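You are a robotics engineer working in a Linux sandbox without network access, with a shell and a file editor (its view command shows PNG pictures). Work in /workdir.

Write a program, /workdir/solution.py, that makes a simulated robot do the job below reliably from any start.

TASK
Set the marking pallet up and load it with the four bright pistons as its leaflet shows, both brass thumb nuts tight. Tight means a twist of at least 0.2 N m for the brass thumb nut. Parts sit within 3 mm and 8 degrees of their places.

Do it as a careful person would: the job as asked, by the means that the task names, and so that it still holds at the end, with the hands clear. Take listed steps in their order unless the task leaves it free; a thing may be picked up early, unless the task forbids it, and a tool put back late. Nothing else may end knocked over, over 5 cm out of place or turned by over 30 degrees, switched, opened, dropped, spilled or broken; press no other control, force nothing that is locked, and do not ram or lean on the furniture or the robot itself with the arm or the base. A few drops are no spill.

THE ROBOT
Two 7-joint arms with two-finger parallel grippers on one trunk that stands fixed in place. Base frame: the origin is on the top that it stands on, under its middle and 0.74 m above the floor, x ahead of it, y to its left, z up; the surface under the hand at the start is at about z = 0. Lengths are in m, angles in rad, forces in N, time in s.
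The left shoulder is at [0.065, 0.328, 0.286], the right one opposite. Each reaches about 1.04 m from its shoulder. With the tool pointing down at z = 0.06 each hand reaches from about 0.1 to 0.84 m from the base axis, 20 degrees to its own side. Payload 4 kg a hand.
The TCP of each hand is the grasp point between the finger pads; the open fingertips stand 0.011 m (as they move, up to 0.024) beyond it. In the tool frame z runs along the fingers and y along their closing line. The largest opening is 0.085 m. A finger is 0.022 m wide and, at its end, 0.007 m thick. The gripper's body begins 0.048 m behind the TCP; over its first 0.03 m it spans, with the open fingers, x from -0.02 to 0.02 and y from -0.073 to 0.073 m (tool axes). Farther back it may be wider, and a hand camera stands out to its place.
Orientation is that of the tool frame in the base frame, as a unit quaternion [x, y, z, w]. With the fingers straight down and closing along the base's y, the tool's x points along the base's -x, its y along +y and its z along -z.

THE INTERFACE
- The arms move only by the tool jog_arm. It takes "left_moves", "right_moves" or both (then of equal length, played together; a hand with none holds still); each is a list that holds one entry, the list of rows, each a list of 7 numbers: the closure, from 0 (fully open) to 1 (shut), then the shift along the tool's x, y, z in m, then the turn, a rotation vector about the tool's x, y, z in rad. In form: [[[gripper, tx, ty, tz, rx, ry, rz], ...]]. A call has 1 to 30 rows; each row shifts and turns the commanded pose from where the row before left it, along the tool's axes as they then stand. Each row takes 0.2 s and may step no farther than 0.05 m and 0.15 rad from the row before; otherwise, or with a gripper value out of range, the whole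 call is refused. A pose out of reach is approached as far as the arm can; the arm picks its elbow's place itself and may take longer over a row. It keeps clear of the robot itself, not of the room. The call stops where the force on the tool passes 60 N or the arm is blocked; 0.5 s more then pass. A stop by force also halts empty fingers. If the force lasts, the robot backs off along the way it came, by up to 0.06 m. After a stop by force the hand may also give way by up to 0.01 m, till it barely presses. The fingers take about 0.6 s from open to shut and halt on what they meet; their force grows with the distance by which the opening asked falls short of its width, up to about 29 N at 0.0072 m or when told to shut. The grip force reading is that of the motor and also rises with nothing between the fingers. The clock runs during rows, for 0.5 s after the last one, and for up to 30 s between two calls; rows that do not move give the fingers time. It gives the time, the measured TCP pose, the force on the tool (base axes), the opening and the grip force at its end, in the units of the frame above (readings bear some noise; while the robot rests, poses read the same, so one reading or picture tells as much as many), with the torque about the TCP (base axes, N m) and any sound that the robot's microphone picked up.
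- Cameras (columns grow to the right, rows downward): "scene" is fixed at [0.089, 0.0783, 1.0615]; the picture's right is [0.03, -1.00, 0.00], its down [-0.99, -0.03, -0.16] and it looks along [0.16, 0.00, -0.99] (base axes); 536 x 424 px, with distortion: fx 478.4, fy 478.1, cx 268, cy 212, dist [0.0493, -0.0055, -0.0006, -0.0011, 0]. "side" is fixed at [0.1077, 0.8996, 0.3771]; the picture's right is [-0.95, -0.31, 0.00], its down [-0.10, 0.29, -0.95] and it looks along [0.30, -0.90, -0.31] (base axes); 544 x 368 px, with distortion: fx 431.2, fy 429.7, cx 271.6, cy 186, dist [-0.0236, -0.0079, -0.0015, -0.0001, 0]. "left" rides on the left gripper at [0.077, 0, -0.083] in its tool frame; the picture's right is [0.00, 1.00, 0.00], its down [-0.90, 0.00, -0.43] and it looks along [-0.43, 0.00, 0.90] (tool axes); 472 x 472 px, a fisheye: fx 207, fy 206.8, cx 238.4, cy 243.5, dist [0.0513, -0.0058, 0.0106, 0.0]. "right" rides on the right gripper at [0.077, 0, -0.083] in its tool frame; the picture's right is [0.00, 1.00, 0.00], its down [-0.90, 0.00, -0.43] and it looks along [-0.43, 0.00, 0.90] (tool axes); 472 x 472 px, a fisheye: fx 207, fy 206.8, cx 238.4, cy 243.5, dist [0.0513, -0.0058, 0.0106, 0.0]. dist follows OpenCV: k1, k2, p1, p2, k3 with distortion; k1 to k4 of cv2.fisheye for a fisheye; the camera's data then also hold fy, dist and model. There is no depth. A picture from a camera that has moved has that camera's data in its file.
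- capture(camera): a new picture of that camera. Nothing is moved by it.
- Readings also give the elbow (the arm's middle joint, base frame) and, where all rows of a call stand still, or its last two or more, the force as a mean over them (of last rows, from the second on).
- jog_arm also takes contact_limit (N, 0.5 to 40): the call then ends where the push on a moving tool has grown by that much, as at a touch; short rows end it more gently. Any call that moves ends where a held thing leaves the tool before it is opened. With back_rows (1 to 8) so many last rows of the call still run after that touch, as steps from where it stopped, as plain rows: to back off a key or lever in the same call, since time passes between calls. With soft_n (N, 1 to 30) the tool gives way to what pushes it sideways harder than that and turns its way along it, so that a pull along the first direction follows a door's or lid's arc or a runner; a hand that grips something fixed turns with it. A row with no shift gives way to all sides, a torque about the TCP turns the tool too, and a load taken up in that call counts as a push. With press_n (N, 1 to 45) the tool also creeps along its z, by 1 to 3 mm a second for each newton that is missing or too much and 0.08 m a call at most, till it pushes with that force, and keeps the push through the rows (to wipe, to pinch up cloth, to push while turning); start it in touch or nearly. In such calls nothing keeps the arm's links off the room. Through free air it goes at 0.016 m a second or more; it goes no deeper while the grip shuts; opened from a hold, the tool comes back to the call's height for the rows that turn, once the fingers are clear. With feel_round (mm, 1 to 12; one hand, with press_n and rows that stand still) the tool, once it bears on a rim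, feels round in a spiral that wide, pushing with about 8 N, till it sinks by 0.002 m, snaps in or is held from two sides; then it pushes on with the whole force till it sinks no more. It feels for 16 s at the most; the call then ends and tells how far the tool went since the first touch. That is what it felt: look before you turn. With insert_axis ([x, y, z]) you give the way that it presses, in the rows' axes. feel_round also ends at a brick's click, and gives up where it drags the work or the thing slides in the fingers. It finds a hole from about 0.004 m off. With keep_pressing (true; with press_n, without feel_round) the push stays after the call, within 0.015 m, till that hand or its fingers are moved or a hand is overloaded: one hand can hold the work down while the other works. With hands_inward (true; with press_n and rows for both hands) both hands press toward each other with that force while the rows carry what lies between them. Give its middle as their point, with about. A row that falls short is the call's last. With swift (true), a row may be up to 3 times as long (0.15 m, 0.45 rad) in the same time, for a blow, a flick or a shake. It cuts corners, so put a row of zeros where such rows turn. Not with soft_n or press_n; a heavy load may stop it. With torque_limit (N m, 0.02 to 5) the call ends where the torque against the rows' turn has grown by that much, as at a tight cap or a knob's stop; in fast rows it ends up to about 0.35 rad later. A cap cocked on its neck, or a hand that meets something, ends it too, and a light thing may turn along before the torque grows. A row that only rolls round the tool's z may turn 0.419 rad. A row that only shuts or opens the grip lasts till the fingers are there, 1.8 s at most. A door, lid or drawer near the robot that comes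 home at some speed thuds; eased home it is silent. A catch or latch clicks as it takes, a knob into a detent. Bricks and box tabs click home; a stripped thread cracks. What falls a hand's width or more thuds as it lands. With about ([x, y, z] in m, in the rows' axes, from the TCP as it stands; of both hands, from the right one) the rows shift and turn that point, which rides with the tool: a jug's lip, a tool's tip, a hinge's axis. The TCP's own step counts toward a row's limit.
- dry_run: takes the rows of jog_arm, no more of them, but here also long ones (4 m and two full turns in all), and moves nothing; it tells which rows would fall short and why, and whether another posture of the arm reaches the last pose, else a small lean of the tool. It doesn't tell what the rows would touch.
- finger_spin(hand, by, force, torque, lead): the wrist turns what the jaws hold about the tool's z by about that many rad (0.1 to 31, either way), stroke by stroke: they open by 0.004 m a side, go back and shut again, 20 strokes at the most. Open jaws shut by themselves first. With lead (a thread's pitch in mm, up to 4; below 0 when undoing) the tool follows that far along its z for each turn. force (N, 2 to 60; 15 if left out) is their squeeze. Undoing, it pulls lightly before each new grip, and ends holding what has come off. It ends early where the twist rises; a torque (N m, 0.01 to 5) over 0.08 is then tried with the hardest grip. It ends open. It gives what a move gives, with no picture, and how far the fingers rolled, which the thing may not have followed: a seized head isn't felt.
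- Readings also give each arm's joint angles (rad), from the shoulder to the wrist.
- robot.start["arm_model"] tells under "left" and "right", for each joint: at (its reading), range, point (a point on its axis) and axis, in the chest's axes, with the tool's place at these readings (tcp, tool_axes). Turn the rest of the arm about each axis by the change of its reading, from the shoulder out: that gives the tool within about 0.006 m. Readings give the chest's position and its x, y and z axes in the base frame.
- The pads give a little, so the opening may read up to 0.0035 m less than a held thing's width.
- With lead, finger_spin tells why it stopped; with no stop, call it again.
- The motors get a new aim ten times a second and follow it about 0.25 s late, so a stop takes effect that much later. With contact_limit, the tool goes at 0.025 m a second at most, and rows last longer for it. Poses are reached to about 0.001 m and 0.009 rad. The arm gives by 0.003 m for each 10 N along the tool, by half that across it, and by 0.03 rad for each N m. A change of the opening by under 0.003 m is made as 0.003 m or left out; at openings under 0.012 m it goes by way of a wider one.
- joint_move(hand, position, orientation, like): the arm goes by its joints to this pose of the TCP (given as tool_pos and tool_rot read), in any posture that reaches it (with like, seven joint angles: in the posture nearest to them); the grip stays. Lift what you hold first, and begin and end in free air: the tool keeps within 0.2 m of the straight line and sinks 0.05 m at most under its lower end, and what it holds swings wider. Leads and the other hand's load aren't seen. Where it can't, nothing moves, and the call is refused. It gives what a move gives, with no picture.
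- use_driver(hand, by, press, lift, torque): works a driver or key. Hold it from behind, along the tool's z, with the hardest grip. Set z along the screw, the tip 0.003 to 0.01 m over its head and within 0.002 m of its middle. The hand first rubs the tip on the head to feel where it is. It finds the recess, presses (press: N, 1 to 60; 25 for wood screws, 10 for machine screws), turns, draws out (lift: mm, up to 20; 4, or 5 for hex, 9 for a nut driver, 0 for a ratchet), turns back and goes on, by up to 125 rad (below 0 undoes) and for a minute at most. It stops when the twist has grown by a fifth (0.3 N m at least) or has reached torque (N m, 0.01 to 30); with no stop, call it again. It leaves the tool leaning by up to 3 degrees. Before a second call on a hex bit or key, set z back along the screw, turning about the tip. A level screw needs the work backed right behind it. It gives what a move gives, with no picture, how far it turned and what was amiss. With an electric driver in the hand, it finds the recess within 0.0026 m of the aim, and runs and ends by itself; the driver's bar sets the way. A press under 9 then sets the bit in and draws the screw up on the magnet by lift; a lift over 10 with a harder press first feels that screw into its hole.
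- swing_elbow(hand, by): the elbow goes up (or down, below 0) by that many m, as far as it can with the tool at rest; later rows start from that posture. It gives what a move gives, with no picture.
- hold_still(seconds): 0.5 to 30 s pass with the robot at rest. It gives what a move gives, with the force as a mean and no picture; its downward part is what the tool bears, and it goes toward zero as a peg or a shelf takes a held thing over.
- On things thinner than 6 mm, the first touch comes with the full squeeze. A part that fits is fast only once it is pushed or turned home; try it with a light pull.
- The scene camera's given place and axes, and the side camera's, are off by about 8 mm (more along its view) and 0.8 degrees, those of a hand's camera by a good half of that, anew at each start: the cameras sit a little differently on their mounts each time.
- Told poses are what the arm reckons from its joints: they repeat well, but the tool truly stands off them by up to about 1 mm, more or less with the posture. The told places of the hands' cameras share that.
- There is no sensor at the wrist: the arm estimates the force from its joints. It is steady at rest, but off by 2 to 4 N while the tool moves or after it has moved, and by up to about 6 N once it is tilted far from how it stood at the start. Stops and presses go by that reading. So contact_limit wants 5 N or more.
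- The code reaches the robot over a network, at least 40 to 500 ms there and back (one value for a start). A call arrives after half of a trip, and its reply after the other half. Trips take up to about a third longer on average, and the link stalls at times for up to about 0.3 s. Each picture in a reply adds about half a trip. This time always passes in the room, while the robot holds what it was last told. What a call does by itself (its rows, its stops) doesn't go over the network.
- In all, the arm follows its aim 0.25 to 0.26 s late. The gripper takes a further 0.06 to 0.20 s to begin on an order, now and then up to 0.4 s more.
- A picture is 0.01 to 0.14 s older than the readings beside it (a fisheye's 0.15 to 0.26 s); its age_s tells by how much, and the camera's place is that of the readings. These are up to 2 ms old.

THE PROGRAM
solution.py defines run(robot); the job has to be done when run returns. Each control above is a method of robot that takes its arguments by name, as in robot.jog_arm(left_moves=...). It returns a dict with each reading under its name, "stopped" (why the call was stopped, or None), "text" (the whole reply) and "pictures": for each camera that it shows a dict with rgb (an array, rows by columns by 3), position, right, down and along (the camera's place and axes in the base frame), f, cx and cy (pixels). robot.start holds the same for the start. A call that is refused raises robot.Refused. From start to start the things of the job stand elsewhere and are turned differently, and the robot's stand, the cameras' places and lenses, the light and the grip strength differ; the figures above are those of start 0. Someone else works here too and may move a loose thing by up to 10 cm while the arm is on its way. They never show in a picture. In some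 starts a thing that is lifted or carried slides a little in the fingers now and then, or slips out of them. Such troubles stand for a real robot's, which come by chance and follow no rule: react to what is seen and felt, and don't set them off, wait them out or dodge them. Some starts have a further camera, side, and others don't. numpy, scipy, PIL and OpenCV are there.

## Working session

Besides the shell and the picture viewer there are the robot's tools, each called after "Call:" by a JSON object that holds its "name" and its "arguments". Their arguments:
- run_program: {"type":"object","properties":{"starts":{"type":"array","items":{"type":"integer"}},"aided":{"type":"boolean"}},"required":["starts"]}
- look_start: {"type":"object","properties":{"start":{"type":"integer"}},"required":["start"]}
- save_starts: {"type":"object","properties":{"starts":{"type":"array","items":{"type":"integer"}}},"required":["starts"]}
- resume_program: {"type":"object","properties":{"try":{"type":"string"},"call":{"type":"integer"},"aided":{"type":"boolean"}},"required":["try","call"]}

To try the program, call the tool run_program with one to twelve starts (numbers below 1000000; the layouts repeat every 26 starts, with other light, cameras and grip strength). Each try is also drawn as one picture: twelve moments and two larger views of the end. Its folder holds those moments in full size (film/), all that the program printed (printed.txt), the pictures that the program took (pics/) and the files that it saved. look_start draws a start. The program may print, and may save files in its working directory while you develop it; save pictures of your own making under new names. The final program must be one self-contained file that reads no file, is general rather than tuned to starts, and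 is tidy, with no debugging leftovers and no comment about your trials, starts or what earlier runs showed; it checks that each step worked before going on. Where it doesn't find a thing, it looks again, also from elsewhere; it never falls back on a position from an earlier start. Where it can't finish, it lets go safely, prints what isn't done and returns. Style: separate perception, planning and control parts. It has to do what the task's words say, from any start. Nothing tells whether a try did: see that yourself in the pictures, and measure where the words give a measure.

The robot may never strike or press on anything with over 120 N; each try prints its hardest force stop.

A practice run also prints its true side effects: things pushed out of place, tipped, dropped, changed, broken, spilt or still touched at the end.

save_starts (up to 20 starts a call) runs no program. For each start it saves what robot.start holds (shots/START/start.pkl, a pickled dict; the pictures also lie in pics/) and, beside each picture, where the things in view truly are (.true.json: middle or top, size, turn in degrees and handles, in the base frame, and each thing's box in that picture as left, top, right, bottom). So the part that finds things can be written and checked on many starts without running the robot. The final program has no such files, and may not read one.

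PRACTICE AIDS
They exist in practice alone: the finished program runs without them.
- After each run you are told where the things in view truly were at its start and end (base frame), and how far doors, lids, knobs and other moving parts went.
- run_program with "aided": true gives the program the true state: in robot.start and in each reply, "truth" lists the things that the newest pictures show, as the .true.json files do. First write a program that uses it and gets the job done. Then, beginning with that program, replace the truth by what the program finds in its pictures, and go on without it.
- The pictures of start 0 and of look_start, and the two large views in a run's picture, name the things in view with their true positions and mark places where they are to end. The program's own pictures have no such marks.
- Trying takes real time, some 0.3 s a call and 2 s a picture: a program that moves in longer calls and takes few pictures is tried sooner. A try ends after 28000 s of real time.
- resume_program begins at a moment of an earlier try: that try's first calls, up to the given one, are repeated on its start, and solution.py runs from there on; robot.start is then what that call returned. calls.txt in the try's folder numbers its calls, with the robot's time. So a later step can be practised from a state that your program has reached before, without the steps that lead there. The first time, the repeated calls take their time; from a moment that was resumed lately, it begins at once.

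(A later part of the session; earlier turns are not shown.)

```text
truly, at the end (base frame, m): marking pallet middle [0.286, 0.613, 0.045], turned -96.0 degrees; blue spigot middle [0.239, 0.66, 0.025], turned -100.0 degrees; index pin middle [0.372, 0.645, 0.024], turned -49.0 degrees; wide bright piston middle [0.08, 0.521, 0.023], turned 84.0 degrees; red spigot middle [0.345, 0.647, 0.029], turned 84.0 degrees; index pin middle [0.062, 0.603, 0.016], turned -53.0 degrees; narrow bright piston middle [0.061, 0.425, 0.02], turned -132.0 degrees; red spigot middle [0.228, 0.579, 0.029], turned -97.0 degrees; index pin middle [0.446, 0.583, 0.016], turned 8.0 degrees; narrow bright piston middle [0.264, 0.441, 0.02], turned -98.0 degrees; blue spigot middle [0.334, 0.568, 0.025], turned 84.0 degrees; index pin middle [0.142, 0.56, 0.016], turned 27.0 degrees; wide bright piston middle [0.224, 0.302, 0.023], turned -162.0 degrees; spacer sleeve middle [0.388, 0.92, 0.046], turned -90.0 degrees; spacer sleeve middle [0.388, 0.872, 0.046], turned -90.0 degrees; mask plate middle [0.407, 0.372, 0.013], turned -90.0 degrees
index pin (55.3 878.2 16.0) yaw 2.5 tilt 0.0 sc 0.91 gr 0.90 S d [-0.5 -0.2  0. ] r [-0.  0. -0.]
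  #134 l jog_a  [ 55.  877.9 113.9] e[-0.3 -0.3 -0.3] F[ 3.3 -2.5 -0.9] op 39.5 t 338 
  #135 l jog_a {'contact_limit': 9} [ 55.3 878.   44. ] e[ 0.  -0.2 -0.2] F[ 3.8 -1.4 -0.7] op 39.5 t 341 
  #136 capture
     focus index pin (55.9 878.5 16.0) yaw 2.4 tilt 0.0 sc 0.92 gr 0.61 S d [0.6 0.3 0. ] r [ 0.  -0.  -0.1]
  #137 l jog_a  [ 55.2 878.2  44.4] e[-0.1  0.   0.2] F[ 3.6 -1.4 -0.7] op 13.7 t 343 
  #138 l jog_a  [ 55.5 878.1 163.8] e[ 0.2 -0.1 -0.4] F[ 0.8  0.3 -1.5] op 13.7 t 345 
== PUT (371.8 644.5 24.0) yaw -108.8 tilt 0.0 cost 0.7
  #139 l joint  [371.5 644.3 164.1] e F[ 3.1 -0.3 -0.2] op 13.7 t 349 
  #140 l jog_a  [371.5 644.4 164.1] e[ 0.  -0.1  0.1] F[ 3.1 -0.3 -0.4] op 13.7 t 350 
  #141 capture
     held sup 0.70 n 62 shift [-0.4 -1.2  0. ] rot [-0.3 -0.6 -0. ]
     pallet sup 0.96 n 211 d [-0.6 -0.1 -0.1] r [0. 0. 0.]
  #142 l jog_a  [370.9 643.4 163.9] e[-0.6 -0.1 -0.1] F[ 2.1 -0.6  0. ] op 13.7 t 351 
  #143 l jog_a {'contact_limit': 12} [372.1 643.9  75.6] e[0.6 0.4 0.6] F[ 2.5 -0.8 -0.3] op 13.7 t 356 
  #144 capture
     held sup 0.74 n 48 shift [-0.1  0.4  0.5] rot [-0.1  0.   0. ]
     pallet sup 0.95 n 169 d [-0.2 -0.3  0.1] r [ 0.1 -0.  -0. ]
     tab hole off by [ 0.2 -0.1 -0.4]
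  #145 l jog_a  [372.9 643.9  71.1] e[1.1 0.1 0.6] F[ 2.9 -1.4 -0.7] op 13.7 t 357 
  #146 l jog_a {'contact_limit': 8.0} [372.6 644.1  64.7] e[0.8 0.3 0.7] F[ 2.7 -1.2 -1.4] op 13.7 t 358 
  #147 l jog_a  [372.6 644.   64.6] e[1.  0.1 0.6] F[ 2.8 -1.1 -1.6] op 13.7 t 359 
  #148 l jog_a {'contact_limit': 8.0} [372.1 644.4  52.3] e[0.5 0.5 1.8] F[ 1.5 -2.7  2.5] op 13.7 t 360 
  #149 l jog_a  [372.  644.2  51.4] e[0.4 0.3 0.9] F[ 2.  -3.1 -0.5] op 22.8 t 361 
  #150 l jog_a  [372.5 644.2 101. ] e[0.9 0.3 0.5] F[ 1.8 -2.1  0.1] op 22.8 t 363 
  #151 capture
     seated index pin (372.1 645.7 23.6) yaw -108.7 tilt 0.0 sc 0.75 gr 0.85 S vs release d [-1.   0.1 -0.4] r [0. 0. 0.] vs goal d [ 0.9 -0.3 -0.4] r [-0. -0. -0.]
     pallet sup 0.97 n 181 d [-0.4 -0.1 -0.2] r [ 0.1 -0.  -0.1]
  #152 l jog_a  [372.9 644.6 165.1] e[1.3 0.7 1.1] F[ 1.3 -1.1 -0.4] op 22.8 t 365 
== STATE 152 index pin
== PICK index pin (445.9 583.1 16.0) yaw 0.2 tilt 0.0 sc 1.03 gr 1.25 S left cost 0.5 pitch 0 goal 0.4s
  #153 l joint  [446.  583.2 114. ] e F[ 0.7 -0.4 -1. ] op 22.8 t 367 
  #154 l jog_a  [446.1 583.1 114.1] e[ 0.2 -0.  -0.1] F[ 1.6 -1.5 -0.6] op 39.5 t 369 
  #155 capture

start 14: the simulator could not run this start; take another

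start 18: the simulator could not run this start; take another

start 8: the program did not end by itself; ended at 140 s after 52 calls; force stops 0; side effects: none; picture: runs/021_start8/film.png
truly, at the start (base frame, m): marking pallet middle [0.355, 0.366, 0.045], turned -95.0 degrees; blue spigot middle [0.235, 0.71, 0.02], turned 81.0 degrees; index pin middle [0.492, 0.405, 0.016], turned -105.0 degrees; wide bright piston middle [0.155, 0.348, 0.023], turned 148.0 degrees; red spigot middle [0.066, 0.565, 0.018], turned -112.0 degrees; index pin middle [0.157, 0.622, 0.016], turned 166.0 degrees; narrow bright piston middle [0.199, 0.143, 0.02], turned -37.0 degrees; red spigot middle [0.346, 0.72, 0.018], turned -76.0 degrees; index pin middle [0.627, 0.631, 0.016], turned -21.0 degrees; narrow bright piston middle [0.294, 0.169, 0.02], turned 85.0 degrees; blue spigot middle [0.325, 0.551, 0.027], turned 0.0 degrees; index pin middle [0.197, 0.408, 0.016], turned 75.0 degrees; wide bright piston middle [0.108, 0.23, 0.023], turned -168.0 degrees; spacer sleeve middle [0.438, 0.67, 0.046], turned -90.0 degrees; spacer sleeve middle [0.438, 0.622, 0.046], turned -90.0 degrees; mask plate middle [0.413, 0.058, 0.013], turned -92.0 degrees
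truly, at the end (base frame, m): marking pallet middle [0.355, 0.366, 0.045], turned -95.0 degrees; blue spigot middle [0.306, 0.411, 0.025], turned -96.0 degrees; index pin middle [0.492, 0.405, 0.016], turned -105.0 degrees; wide bright piston middle [0.155, 0.348, 0.023], turned 148.0 degrees; red spigot middle [0.066, 0.565, 0.018], turned -112.0 degrees; index pin middle [0.157, 0.622, 0.016], turned 166.0 degrees; narrow bright piston middle [0.199, 0.143, 0.02], turned -37.0 degrees; red spigot middle [0.346, 0.72, 0.018], turned -76.0 degrees; index pin middle [0.627, 0.631, 0.016], turned -21.0 degrees; narrow bright piston middle [0.294, 0.169, 0.02], turned 85.0 degrees; blue spigot middle [0.325, 0.551, 0.027], turned 0.0 degrees; index pin middle [0.197, 0.408, 0.016], turned 75.0 degrees; wide bright piston middle [0.108, 0.23, 0.023], turned -168.0 degrees; spacer sleeve middle [0.438, 0.67, 0.046], turned -90.0 degrees; spacer sleeve middle [0.438, 0.622, 0.046], turned -90.0 degrees; mask plate middle [0.413, 0.058, 0.013], turned -92.0 degrees
 752.5 111.6] e[-0.6 -0.2 -0.3] F[ 1.7 -2.   0.6] op 40.7 t 96 
  #31 l jog_a {'contact_limit': 9} [223.5 725.1  47.7] e[ 0.4 -0.1  0.1] F[ 0.3 -3.4 -0.9] op 40.7 t 100 
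  #32 capture
     focus blue spigot (223.7 707.6 13.6) yaw 82.1 tilt 31.6 sc 0.78 gr 0.67 L d [-0.3 -0.2  0. ] r [-0.1  0.5  0.1]
  #33 l jog_a  [223.5 725.3  47.8] e[0.4 0.1 0.2] F[ 0.6 -3.  -1. ] op 14.8 t 104 
  #34 l jog_a  [222.7 724.9 167.9] e[-0.4 -0.3  0.2] F[ 0.8 -1.3  0.8] op 14.8 t 106 
== PUT (318.6 409.8 18.0) yaw -95.4 tilt 0.0 cost 0.6
  #35 l joint  [318.9 412.4 167.8] e F[ 1.1 -0.1 -0.1] op 14.8 t 114 
  #36 l jog_a  [318.9 412.5 167.9] e[ 0.1 -0.3 -0.3] F[ 1.1 -0.1  0.1] op 14.8 t 114 
  #37 capture
     held sup 0.79 n 200 shift [-1.5  0.3  0.5] rot [ 0.1 -2.  -0.2]
     pallet sup 0.96 n 559 d [-0.  -0.1  0. ] r [-0.   0.1 -0. ]
  #38 l jog_a  [319.7 413.1 168.2] e[ 0.5  0.5 -0. ] F[-0.5 -0.7 -0.1] op 14.8 t 116 
  #39 l jog_a {'contact_limit': 12} [318.3 412.5  73.7] e[-0.9 -0.1 -0.1] F[1.7 0.4 1.5] op 14.8 t 120 
  #40 capture
     held sup 0.79 n 201 shift [-0.2 -0.4  0.5] rot [-0.2  0.  -0.2]
     pallet sup 0.97 n 475 d [-0.   0.3  0.1] r [-0.   0.1 -0. ]
  #41 l jog_a  [318.8 412.7  69.4] e[0.1 0.2 0.1] F[ 1.6 -0.2 -0.2] op 14.8 t 121 
  #42 l jog_a {'contact_limit': 8.0} [318.8 412.9  58.5] e[0.1 0.4 3.2] F[2.1 0.4 0.2] op 14.8 t 123 stopped in row 5: TOUCH
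  #43 l jog_a  [318.8 412.9  58.5] e[0.1 0.4 0. ] F[ 2.1  0.1 -0.4] op 23.9 t 124 
  #44 l jog_a  [317.8 412.8 107.8] e[-0.9  0.3 -0.7] F[ 0.2 -1.7 -1.9] op 23.9 t 126 
  #45 capture
     seated blue spigot (318.4 410.1 18.1) yaw -95.8 tilt 0.2 sc 0.75 gr 0.92 S vs release d [-0.2 -0.2  0.1] r [-0.1  0.2 -0.4] vs goal d [-0.2 -0.2  0.1] r [-0.1  0.2 -0.5]
     pallet sup 0.97 n 493 d [ 0.  -0.1 -0.2] r [-0.   0.1  0. ]
  #46 l jog_a  [318.3 412.6 168.3] e[-0.4  0.1  0.1] F[ 1.4 -0.3  0.3] op 23.9 t 127 
== STATE 46 blue spigot
== PICK blue spigot (325.0 563.7 20.1) yaw -0.1 tilt 0.4 sc 0.89 gr 1.32 L left cost 0.3 pitch 0 goal 0.0s
  #47 l joint  [325.2 564.2 127.2] e F[ 2.3 -0.4  1.4] op 23.9 t 133 
  #48 l jog_a  [325.2 564.2 127.2] e[-0.1 -0.2  0.3] F[ 2.3 -0.4  1.3] op 40.7 t 134 
  #49 capture
     focus blue spigot (325.0 563.3 20.0) yaw -0.1 tilt 0.0 sc 1.01 gr 0.96 S d [-0.  -0.3 -0.1] r [ 0.4 -0.2 -0. ]
  #50 l jog_a  [325.3 564.3 127.2] e[0.3 1.  0.3] F[ 2.1 -1.1  1.5] op 40.7 t 136 
  #51 l jog_a {'contact_limit': 9} [324.5 563.3  56.2] e[-0.5 -0.  -0.7] F[1.  1.3 1.5] op 40.7 t 140 
  #52 capture

start 20: the program did not end by itself; ended at 673 s after 246 calls; force stops 0; side effects: none; picture: runs/021_start20/film.png
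truly, at the start (base frame, m): marking pallet middle [0.359, 0.058, 0.045], turned -91.0 degrees; blue spigot middle [0.208, 0.368, 0.027], turned 1.0 degrees; index pin middle [0.663, 0.36, 0.016], turned 7.0 degrees; wide bright piston middle [0.278, -0.153, 0.023], turned -80.0 degrees; red spigot middle [0.164, 0.288, 0.028], turned 93.0 degrees; index pin middle [0.576, 0.329, 0.016], turned -39.0 degrees; narrow bright piston middle [0.098, -0.027, 0.02], turned 165.0 degrees; red spigot middle [0.278, 0.367, 0.031], turned 1.0 degrees; index pin middle [0.596, 0.293, 0.016], turned -86.0 degrees; narrow bright piston middle [0.207, -0.024, 0.02], turned 65.0 degrees; blue spigot middle [0.197, 0.12, 0.017], turned -30.0 degrees; index pin middle [0.495, -0.052, 0.016], turned -179.0 degrees; wide bright piston middle [0.226, -0.238, 0.023], turned -174.0 degrees; spacer sleeve middle [0.39, 0.393, 0.046], turned -89.0 degrees; spacer sleeve middle [0.391, 0.345, 0.046], turned -89.0 degrees; mask plate middle [0.426, -0.241, 0.013], turned -84.0 degrees
truly, at the end (base frame, m): marking pallet middle [0.359, 0.058, 0.045], turned -91.0 degrees; blue spigot middle [0.411, 0.018, 0.025], turned 90.0 degrees; index pin middle [0.441, 0.017, 0.024], turned -143.0 degrees; wide bright piston middle [0.278, -0.153, 0.023], turned -80.0 degrees; red spigot middle [0.304, 0.019, 0.029], turned -91.0 degrees; index pin middle [0.277, 0.019, 0.024], turned -115.0 degrees; narrow bright piston middle [0.098, -0.027, 0.02], turned 165.0 degrees; red spigot middle [0.414, 0.097, 0.029], turned 90.0 degrees; index pin middle [0.441, 0.097, 0.024], turned 168.0 degrees; narrow bright piston middle [0.207, -0.024, 0.02], turned 65.0 degrees; blue spigot middle [0.307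, 0.098, 0.025], turned -91.0 degrees; index pin middle [0.278, 0.099, 0.024], turned 166.0 degrees; wide bright piston middle [0.226, -0.238, 0.023], turned -174.0 degrees; spacer sleeve middle [0.39, 0.393, 0.046], turned -89.0 degrees; spacer sleeve middle [0.391, 0.345, 0.046], turned -89.0 degrees; mask plate middle [0.426, -0.241, 0.013], turned -84.0 degrees
] r [-0.  -0.1  0. ]
     tab hole off by [-0.  -0.2  0.2]
  #227 l jog_a  [278.3  99.2  70.7] e[0.6 0.2 0.9] F[-0.2  0.5  1. ] op 14.0 t 623 
  #228 l jog_a {'contact_limit': 8.0} [278.3  99.2  63.7] e[0.6 0.2 0.4] F[-0.1  0.7  1.1] op 14.0 t 625 
  #229 l jog_a  [278.2  99.2  63.9] e[0.5 0.  0.6] F[-0.1  0.7  1.1] op 14.0 t 626 
  #230 l jog_a {'contact_limit': 8.0} [277.9  99.   51.5] e[ 0.2 -0.2  1.7] F[ 0.  -0.4  4.2] op 14.0 t 628 
  #231 l jog_a  [277.9  99.   50.4] e[ 0.2 -0.2  0.6] F[ 0.3 -0.8  1.5] op 22.7 t 630 
  #232 l jog_a  [278.1  99.3 100.1] e[0.4 0.1 0.3] F[ 0.6 -0.1 -0.8] op 22.7 t 632 
  #233 capture
     seated index pin (277.6 98.4 23.6) yaw -15.6 tilt 0.0 sc 0.82 gr 0.83 S vs release d [-0.1 -0.3 -0.4] r [-0. -0. -0.] vs goal d [ 0.2 -0.2 -0.4] r [ 0. -0. -0.]
     pallet sup 0.94 n 231 d [ 0.  -0.2  0. ] r [-0.1 -0.1  0. ]
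  #234 l jog_a  [278.3  99.3 164.3] e[0.6 0.1 0.7] F[ 0.7  0.6 -0.3] op 22.7 t 636 
== STATE 234 wide piston
== PICK wide piston (278.0 -153.1 -0.0) yaw -79.8 tilt 0.0 sc 1.12 gr 1.30 S left cost 0.3 pitch 0 goal 0.6s
  #235 l joint  [ 278.2 -153.   118.9] e F[-0.1  1.4  0.4] op 22.7 t 639 
  #236 l jog_a  [ 278.3 -152.7  119.3] e[0.3 0.4 0. ] F[-0.1  1.4  0.5] op 77.5 t 641 
  #237 capture
     focus wide piston (277.8 -153.0 -0.0) yaw -9.8 tilt 0.0 sc 0.95 gr 0.82 S d [-0.1 -0.2 -0. ] r [ 0.  0. 70.]
the wide piston is not where it was seen
== STATE 237 wide piston
== PICK wide piston (277.8 -153.0 -0.0) yaw -9.8 tilt 0.0 sc 0.95 gr 0.82 S left cost 0.1 pitch 0 goal 0.1s
  #238 l joint  [ 277.8 -152.8  119.2] e F[1.2 1.6 0.3] op 77.5 t 648 
  #239 l jog_a  [ 277.9 -152.7  119.2] e[ 0.1  0.3 -0.1] F[1.3 1.7 0.4] op 77.5 t 650 
  #240 capture
     focus wide piston (278.4 -152.8 -0.0) yaw -78.6 tilt 0.0 sc 1.01 gr 0.82 S d [0.6 0.3 0. ] r [ -0.    0.  -68.8]
the wide piston is not where it was seen
== STATE 240 wide piston
== PICK wide piston (226.3 -238.2 -0.0) yaw 6.0 tilt 0.0 sc 1.06 gr 1.12 S left cost 0.2 pitch 0 goal 0.1s
  #241 l joint  [ 226.2 -238.1  119. ] e F[0.3 0.4 2.1] op 77.5 t 662 
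  #242 l jog_a  [ 226.2 -238.1  119. ] e[-0.1  0.1 -0.3] F[0.3 0.5 2.1] op 77.5 t 663 
  #243 capture
     focus wide piston (226.3 -238.7 -0.0) yaw 5.9 tilt 0.0 sc 1.10 gr 0.82 S d [ 0.  -0.5 -0. ] r [ 0.  0. -0.]
  #244 l jog_a  [ 226.2 -238.1  119. ] e[-0.1  0.6 -0.3] F[0.4 0.5 2. ] op 77.5 t 667 
  #245 l jog_a {'contact_limit': 9} [ 226.1 -238.    48.9] e[-0.2  0.7 -0.4] F[0.8 0.5 0.7] op 77.5 t 672 
  #246 capture
```

```bash
cd /workdir; wc -l src/*; cat build.py; cat tmp/k1.txt | tail -60; ps aux | grep python | head; free -m
```

```text
    18 src/00_head.py
   101 src/10_geometry.py
   149 src/15_solid.py
    95 src/20_chain.py
    47 src/25_hand.py
   148 src/30_parts.py
   131 src/40_camera.py
   135 src/45_fit.py
    14 src/47_calibrate.py
   122 src/50_layout.py
   137 src/55_detect.py
    54 src/56_ground.py
   316 src/58_scene.py
   127 src/60_space.py
   264 src/65_planner.py
   145 src/70_arm.py
   153 src/75_scout.py
   259 src/80_handler.py
    74 src/90_job.py
  2489 total
import glob,sys
def source(): return "\n\n".join(open(f).read() for f in sorted(glob.glob('/workdir/src/*.py')))
if __name__=='__main__':
    s=source(); a=sys.argv[1:]
    if a and a[0]=='dev':
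        s+="\nRESUME = %r\n"%(a[1] if len(a)>1 and a[1]!='-' else None)+open('/workdir/dev/hooks.py').read()
        if len(a)>2: s+=open(a[2]).read()
    compile(s,'solution.py','exec'); open('/workdir/solution.py','w').write(s); print(len(s.split('\n')),'lines')
0 blu:r1.2/p8 blu:r0.2/p0 red:r0.6/p0 red:r3.0/p15 ind:r0.6/p0 ind:r1.6/p22 ind:r2.8/p22 ind:r0.7/p0 wid:r0.7/p0 wid:r0.4/p8 nar:r1.7/p22 nar:r0.3/p0 key:r0.6/p0 spa:r1.1/p22 spa:r0.7/p15 mas:r0.4/p0 thu:l0.5/p0 thu:l0.4/p0 24s
1 blu:l0.6/p0 blu:l0.7/p0 red:l0.8/p8 red:l5.9/p22x(7s) ind:l3.0/p30(8s) ind:l0.6/p0 ind:l0.9/p8 ind:l2.1/p22(6s) wid:l1.1/p8(10s) wid:l0.3/p0 nar:l0.4/p0 nar:l1.1/p15(7s) key:l0.5/p0 spa:l0.4/p0 spa:l0.3/p0 mas:l0.4/p0 thu:l0.5/p0 thu:l0.5/p0 49s
2 blu:l0.4/p0 blu:l0.9/p8 red:l0.6/p0 red:l1.0/p0 ind:l0.7/p0(9s) ind:l0.6/p0(7s) ind:l0.6/p0(6s) ind:l1.7/p15(48s) wid:l3.6/p30(41s) wid:l0.6/p8(6s) nar:l3.0/p30(17s) nar:l1.7/p22(21s) key:l0.3/p0 spa:l0.4/p0 spa:l0.6/p8(4s) mas:l0.5/p0 thu:l0.6/p0 thu:l0.9/p8 171s
3 blu:l0.4/p0 blu:l0.4/p0 red:l0.5/p0 red:l0.5/p0 ind:l3.8/p30(145s) ind:l0.5/p0 ind:l0.8/p0 ind:l1.2/p8(5s) wid:l0.3/p0 wid:l2.2/p30(4s) nar:l1.2/p15 nar:l2.5/p30(117s) key:l0.2/p0 spa:l0.5/p8 spa:l0.4/p8 mas:l0.7/p8 thu:l0.9/p8 thu:l0.6/p0 280s
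5 blu:l3.7/p22(9s) blu:l4.3/p8x(15s) red:l2.4/p15 red:l0.9/p0 ind:l0.8/p0(8s) ind:l0.7/p0(5s) ind:l1.7/p8(39s) ind:l4.1/p30(13s) wid:l1.5/p15 wid:l0.7/p15 nar:l0.7/p8 nar:l0.5/p8 key:l0.7/p8 spa:l0.5/p8 spa:l0.5/p8 mas:l0.6/p0 thu:l0.6/p0 thu:l0.8/p8 102s
7 blu:l3.4/p22 blu:l1.0/p8 red:l1.7/p8 red:l2.4/p0 ind:l0.7/p0 ind:l0.5/p0 ind:l0.6/p0 ind:l1.2/p8(12s) wid:l2.0/p8(7s) wid:l0.3/p0 nar:l0.3/p0 nar:l0.4/p0 key:l0.3/p0 spa:l0.5/p8 spa:l0.4/p8 mas:l0.5/p0 thu:l0.5/p0 thu:l0.5/p0 30s
8 blu:l1.9/p0 blu:l0.5/p0 red:l1.3/p0 red:l1.1/p0 ind:l0.7/p0 ind:l0.9/p0 ind:l1.4/p8(5s) ind:l1.8/p22 wid:l3.3/p30(4s) wid:l2.7/p30(10s) nar:l1.1/p8(5s) nar:l0.4/p8 key:l2.2/p22 spa:l0.4/p0 spa:l0.3/p0 mas:l0.5/p0 thu:l0.5/p0 thu:l0.5/p0 36s
9 blu:l0.4/p0 blu:l2.4/p0 red:l0.6/p0 red:l0.6/p0 ind:l1.1/p8 ind:l1.9/p22 ind:l0.7/p0 ind:l1.1/p8 wid:l2.6/p22(9s) wid:l3.7/p30(160s) nar:l0.2/p0 nar:l1.3/p15 key:l0.4/p0 spa:l0.5/p8 spa:l0.5/p8 mas:l0.6/p0 thu:l0.8/p0 thu:l0.8/p0 187s
10 blu:l3.3/p30 blu:l0.6/p0 red:l0.7/p0 red:l0.5/p0 ind:l1.2/p0 ind:l0.9/p0 ind:l1.0/p8 ind:l1.3/p8 wid:l1.4/p15 wid:l0.5/p0 nar:l0.4/p8 nar:l1.2/p22 key:l1.0/p0 spa:l0.3/p0 spa:l0.2/p0 mas:l0.5/p0 thu:l0.5/p0 thu:l0.4/p0 17s
11 blu:l2.4/p15 blu:l1.0/p0 red:l0.9/p0 red:l2.1/p0 ind:l0.6/p0 ind:l2.4/p22(6s) ind:l1.9/p22(4s) ind:l0.5/p0 wid:l0.4/p0 wid:l0.5/p8 nar:l2.2/p30(5s) nar:l0.3/p0 key:l0.7/p0 spa:l0.5/p8 spa:l0.4/p8 mas:l0.4/p0 thu:l0.5/p0 thu:l0.5/p0 27s
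12 blu:l2.5/p15 blu:l4.0/p30 red:l4.1/p30(4s) red:l3.4/p15(6s) ind:l1.0/p0(5s) ind:l1.4/p8(6s) ind:l2.0/p15(12s) ind:l1.9/p15(8s) wid:l1.1/p15 wid:l1.0/p15 nar:l1.1/p0 nar:l0.8/p15 key:l1.7/p15 spa:l0.4/p8 spa:l0.4/p8 mas:l0.8/p0 thu:l0.7/p0 thu:l0.7/p0 58s
13 blu:l1.5/p0 blu:l0.3/p0 red:l0.2/p0 red:l0.5/p0 ind:l0.7/p0 ind:l0.8/p8 ind:l0.5/p0 ind:l1.0/p8 wid:l2.1/p22(233s) wid:l2.1/p22(6s) nar:l3.5/p30(4s) nar:l0.8/p15 key:l0.7/p8 spa:l0.5/p8 spa:l0.4/p8 mas:l0.4/p0 thu:l0.9/p8 thu:l0.6/p0 255s
14 blu:l0.4/p0 blu:l0.2/p0 red:l3.3/p8 red:l2.6/p8 ind:l1.1/p8 ind:l1.2/p0 ind:l0.8/p0 ind:l0.7/p0 wid:l0.9/p15 wid:l0.6/p8 nar:l1.2/p22 nar:l3.2/p30(5s) key:l0.7/p8 spa:l0.5/p8 spa:l0.4/p0 mas:l0.4/p0 thu:l0.7/p0 thu:l0.6/p0 25s
15 blu:l4.4/p30(6s) blu:l0.6/p0 red:l1.0/p0 red:l4.5/p0(6s) ind:l1.0/p8 ind:l0.7/p0 ind:l0.7/p0 ind:l1.4/p15(6s) wid:l0.4/p8 wid:l1.3/p15(4s) nar:l0.5/p0 nar:l1.8/p22 key:l0.3/p0 spa:l0.3/p0 spa:l0.4/p8 mas:l0.4/p0 thu:l0.5/p0 thu:l0.6/p0 31s
16 blu:l3.9/p30 blu:l1.0/p8 red:l1.6/p8 red:l0.6/p0 ind:l0.8/p0 ind:l3.0/p30(6s) ind:l1.5/p15(6s) ind:l1.4/p8(4s) wid:l1.6/p22 wid:l0.6/p8 nar:l0.3/p0 nar:l0.4/p0 key:l1.0/p8 spa:l0.3/p0 spa:l0.3/p0 mas:l0.5/p0 thu:l0.5/p0 thu:l0.5/p0 27s
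17 blu:l1.6/p0 blu:l0.5/p0 red:l1.5/p8 red:l0.9/p0 ind:l0.8/p8 ind:l0.8/p0 ind:l1.6/p22 ind:l0.6/p0 wid:l0.3/p0 wid:l1.3/p8 nar:l0.2/p0 nar:l0.5/p8 key:l0.3/p0 spa:l0.4/p0 spa:l0.3/p0 mas:l0.5/p0 thu:l0.4/p0 thu:l0.4/p0 11s
18 blu:l2.0/p0 blu:l0.5/p0 red:l0.9/p0 red:l1.9/p8 ind:l0.6/p0 ind:l3.9/p40(9s) ind:l0.9/p0 ind:l0.4/p0 wid:l0.4/p0 wid:l0.2/p0 nar:l0.3/p0 nar:l0.2/p0 key:l0.3/p0 spa:l0.4/p0 spa:l0.3/p0 mas:l0.5/p0 thu:l0.4/p0 thu:l0.4/p0 15s
20 blu:l2.6/p22 blu:l0.7/p8 red:l2.2/p0 red:l1.2/p8 ind:l0.9/p8 ind:l0.8/p0 ind:l1.4/p8 ind:l0.5/p0 wid:l0.2/p0 wid:l0.4/p0 nar:l2.2/p8(4s) nar:l0.2/p0 key:l0.3/p0 spa:l0.4/p0 spa:l0.3/p0 mas:l0.6/p0 thu:l0.5/p0 thu:l0.4/p0 18s
21 blu:l2.6/p15(66s) blu:l0.2/p0 red:l0.3/p0 red:l0.9/p0 ind:l2.0/p8(6s) ind:l0.5/p0 ind:l0.7/p0 ind:l1.8/p15(424s) wid:l2.4/p30 wid:l1.4/p15 nar:l2.4/p22(8s) nar:l0.4/p8 key:l1.8/p15 spa:l0.4/p0 spa:l0.4/p8 mas:l0.4/p0 thu:l0.6/p0 thu:l0.7/p0 514s
22 blu:l4.5/p30 blu:l0.4/p0 red:l1.5/p0 red:l0.5/p0 ind:l0.9/p0 ind:l0.7/p0 ind:l1.9/p22(4s) ind:l0.7/p0 wid:l0.2/p0 wid:l0.3/p0 nar:l0.6/p8 nar:l0.3/p0 key:l0.3/p0 spa:l0.3/p0 spa:l0.3/p0 mas:l0.5/p0 thu:l0.4/p0 thu:l0.4/p0 13s
23 blu:l1.8/p15 blu:l4.1/p30 red:l1.6/p8 red:l1.4/p0 ind:l0.8/p0 ind:l0.8/p8 ind:l1.5/p22 ind:l2.5/p22 wid:l0.6/p8 wid:l0.2/p0 nar:l0.3/p0 nar:l0.2/p0 key:l0.3/p0 spa:l0.4/p0 spa:l0.3/p0 mas:l0.5/p0 thu:l0.4/p0 thu:l0.4/p0 14s
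24 blu:l0.4/p0 blu:l1.7/p8 red:l0.8/p0 red:l0.4/p0 ind:l0.9/p0 ind:l0.6/p0 ind:l0.5/p0 ind:l3.6/p30(5s) wid:l2.1/p30 wid:l1.2/p15 nar:l2.8/p30 nar:l1.0/p15 key:l0.6/p0 spa:l0.5/p8 spa:l0.4/p8 mas:l0.4/p0 thu:l0.9/p8 thu:l0.6/p0 23s
agent    23263  0.0  0.0   4320  2652 ?        S    20:47   0:00 grep python
               total        used        free      shared  buff/cache   available
Mem:            3984         356        3631          13         218        3628
Swap:              0           0           0
```

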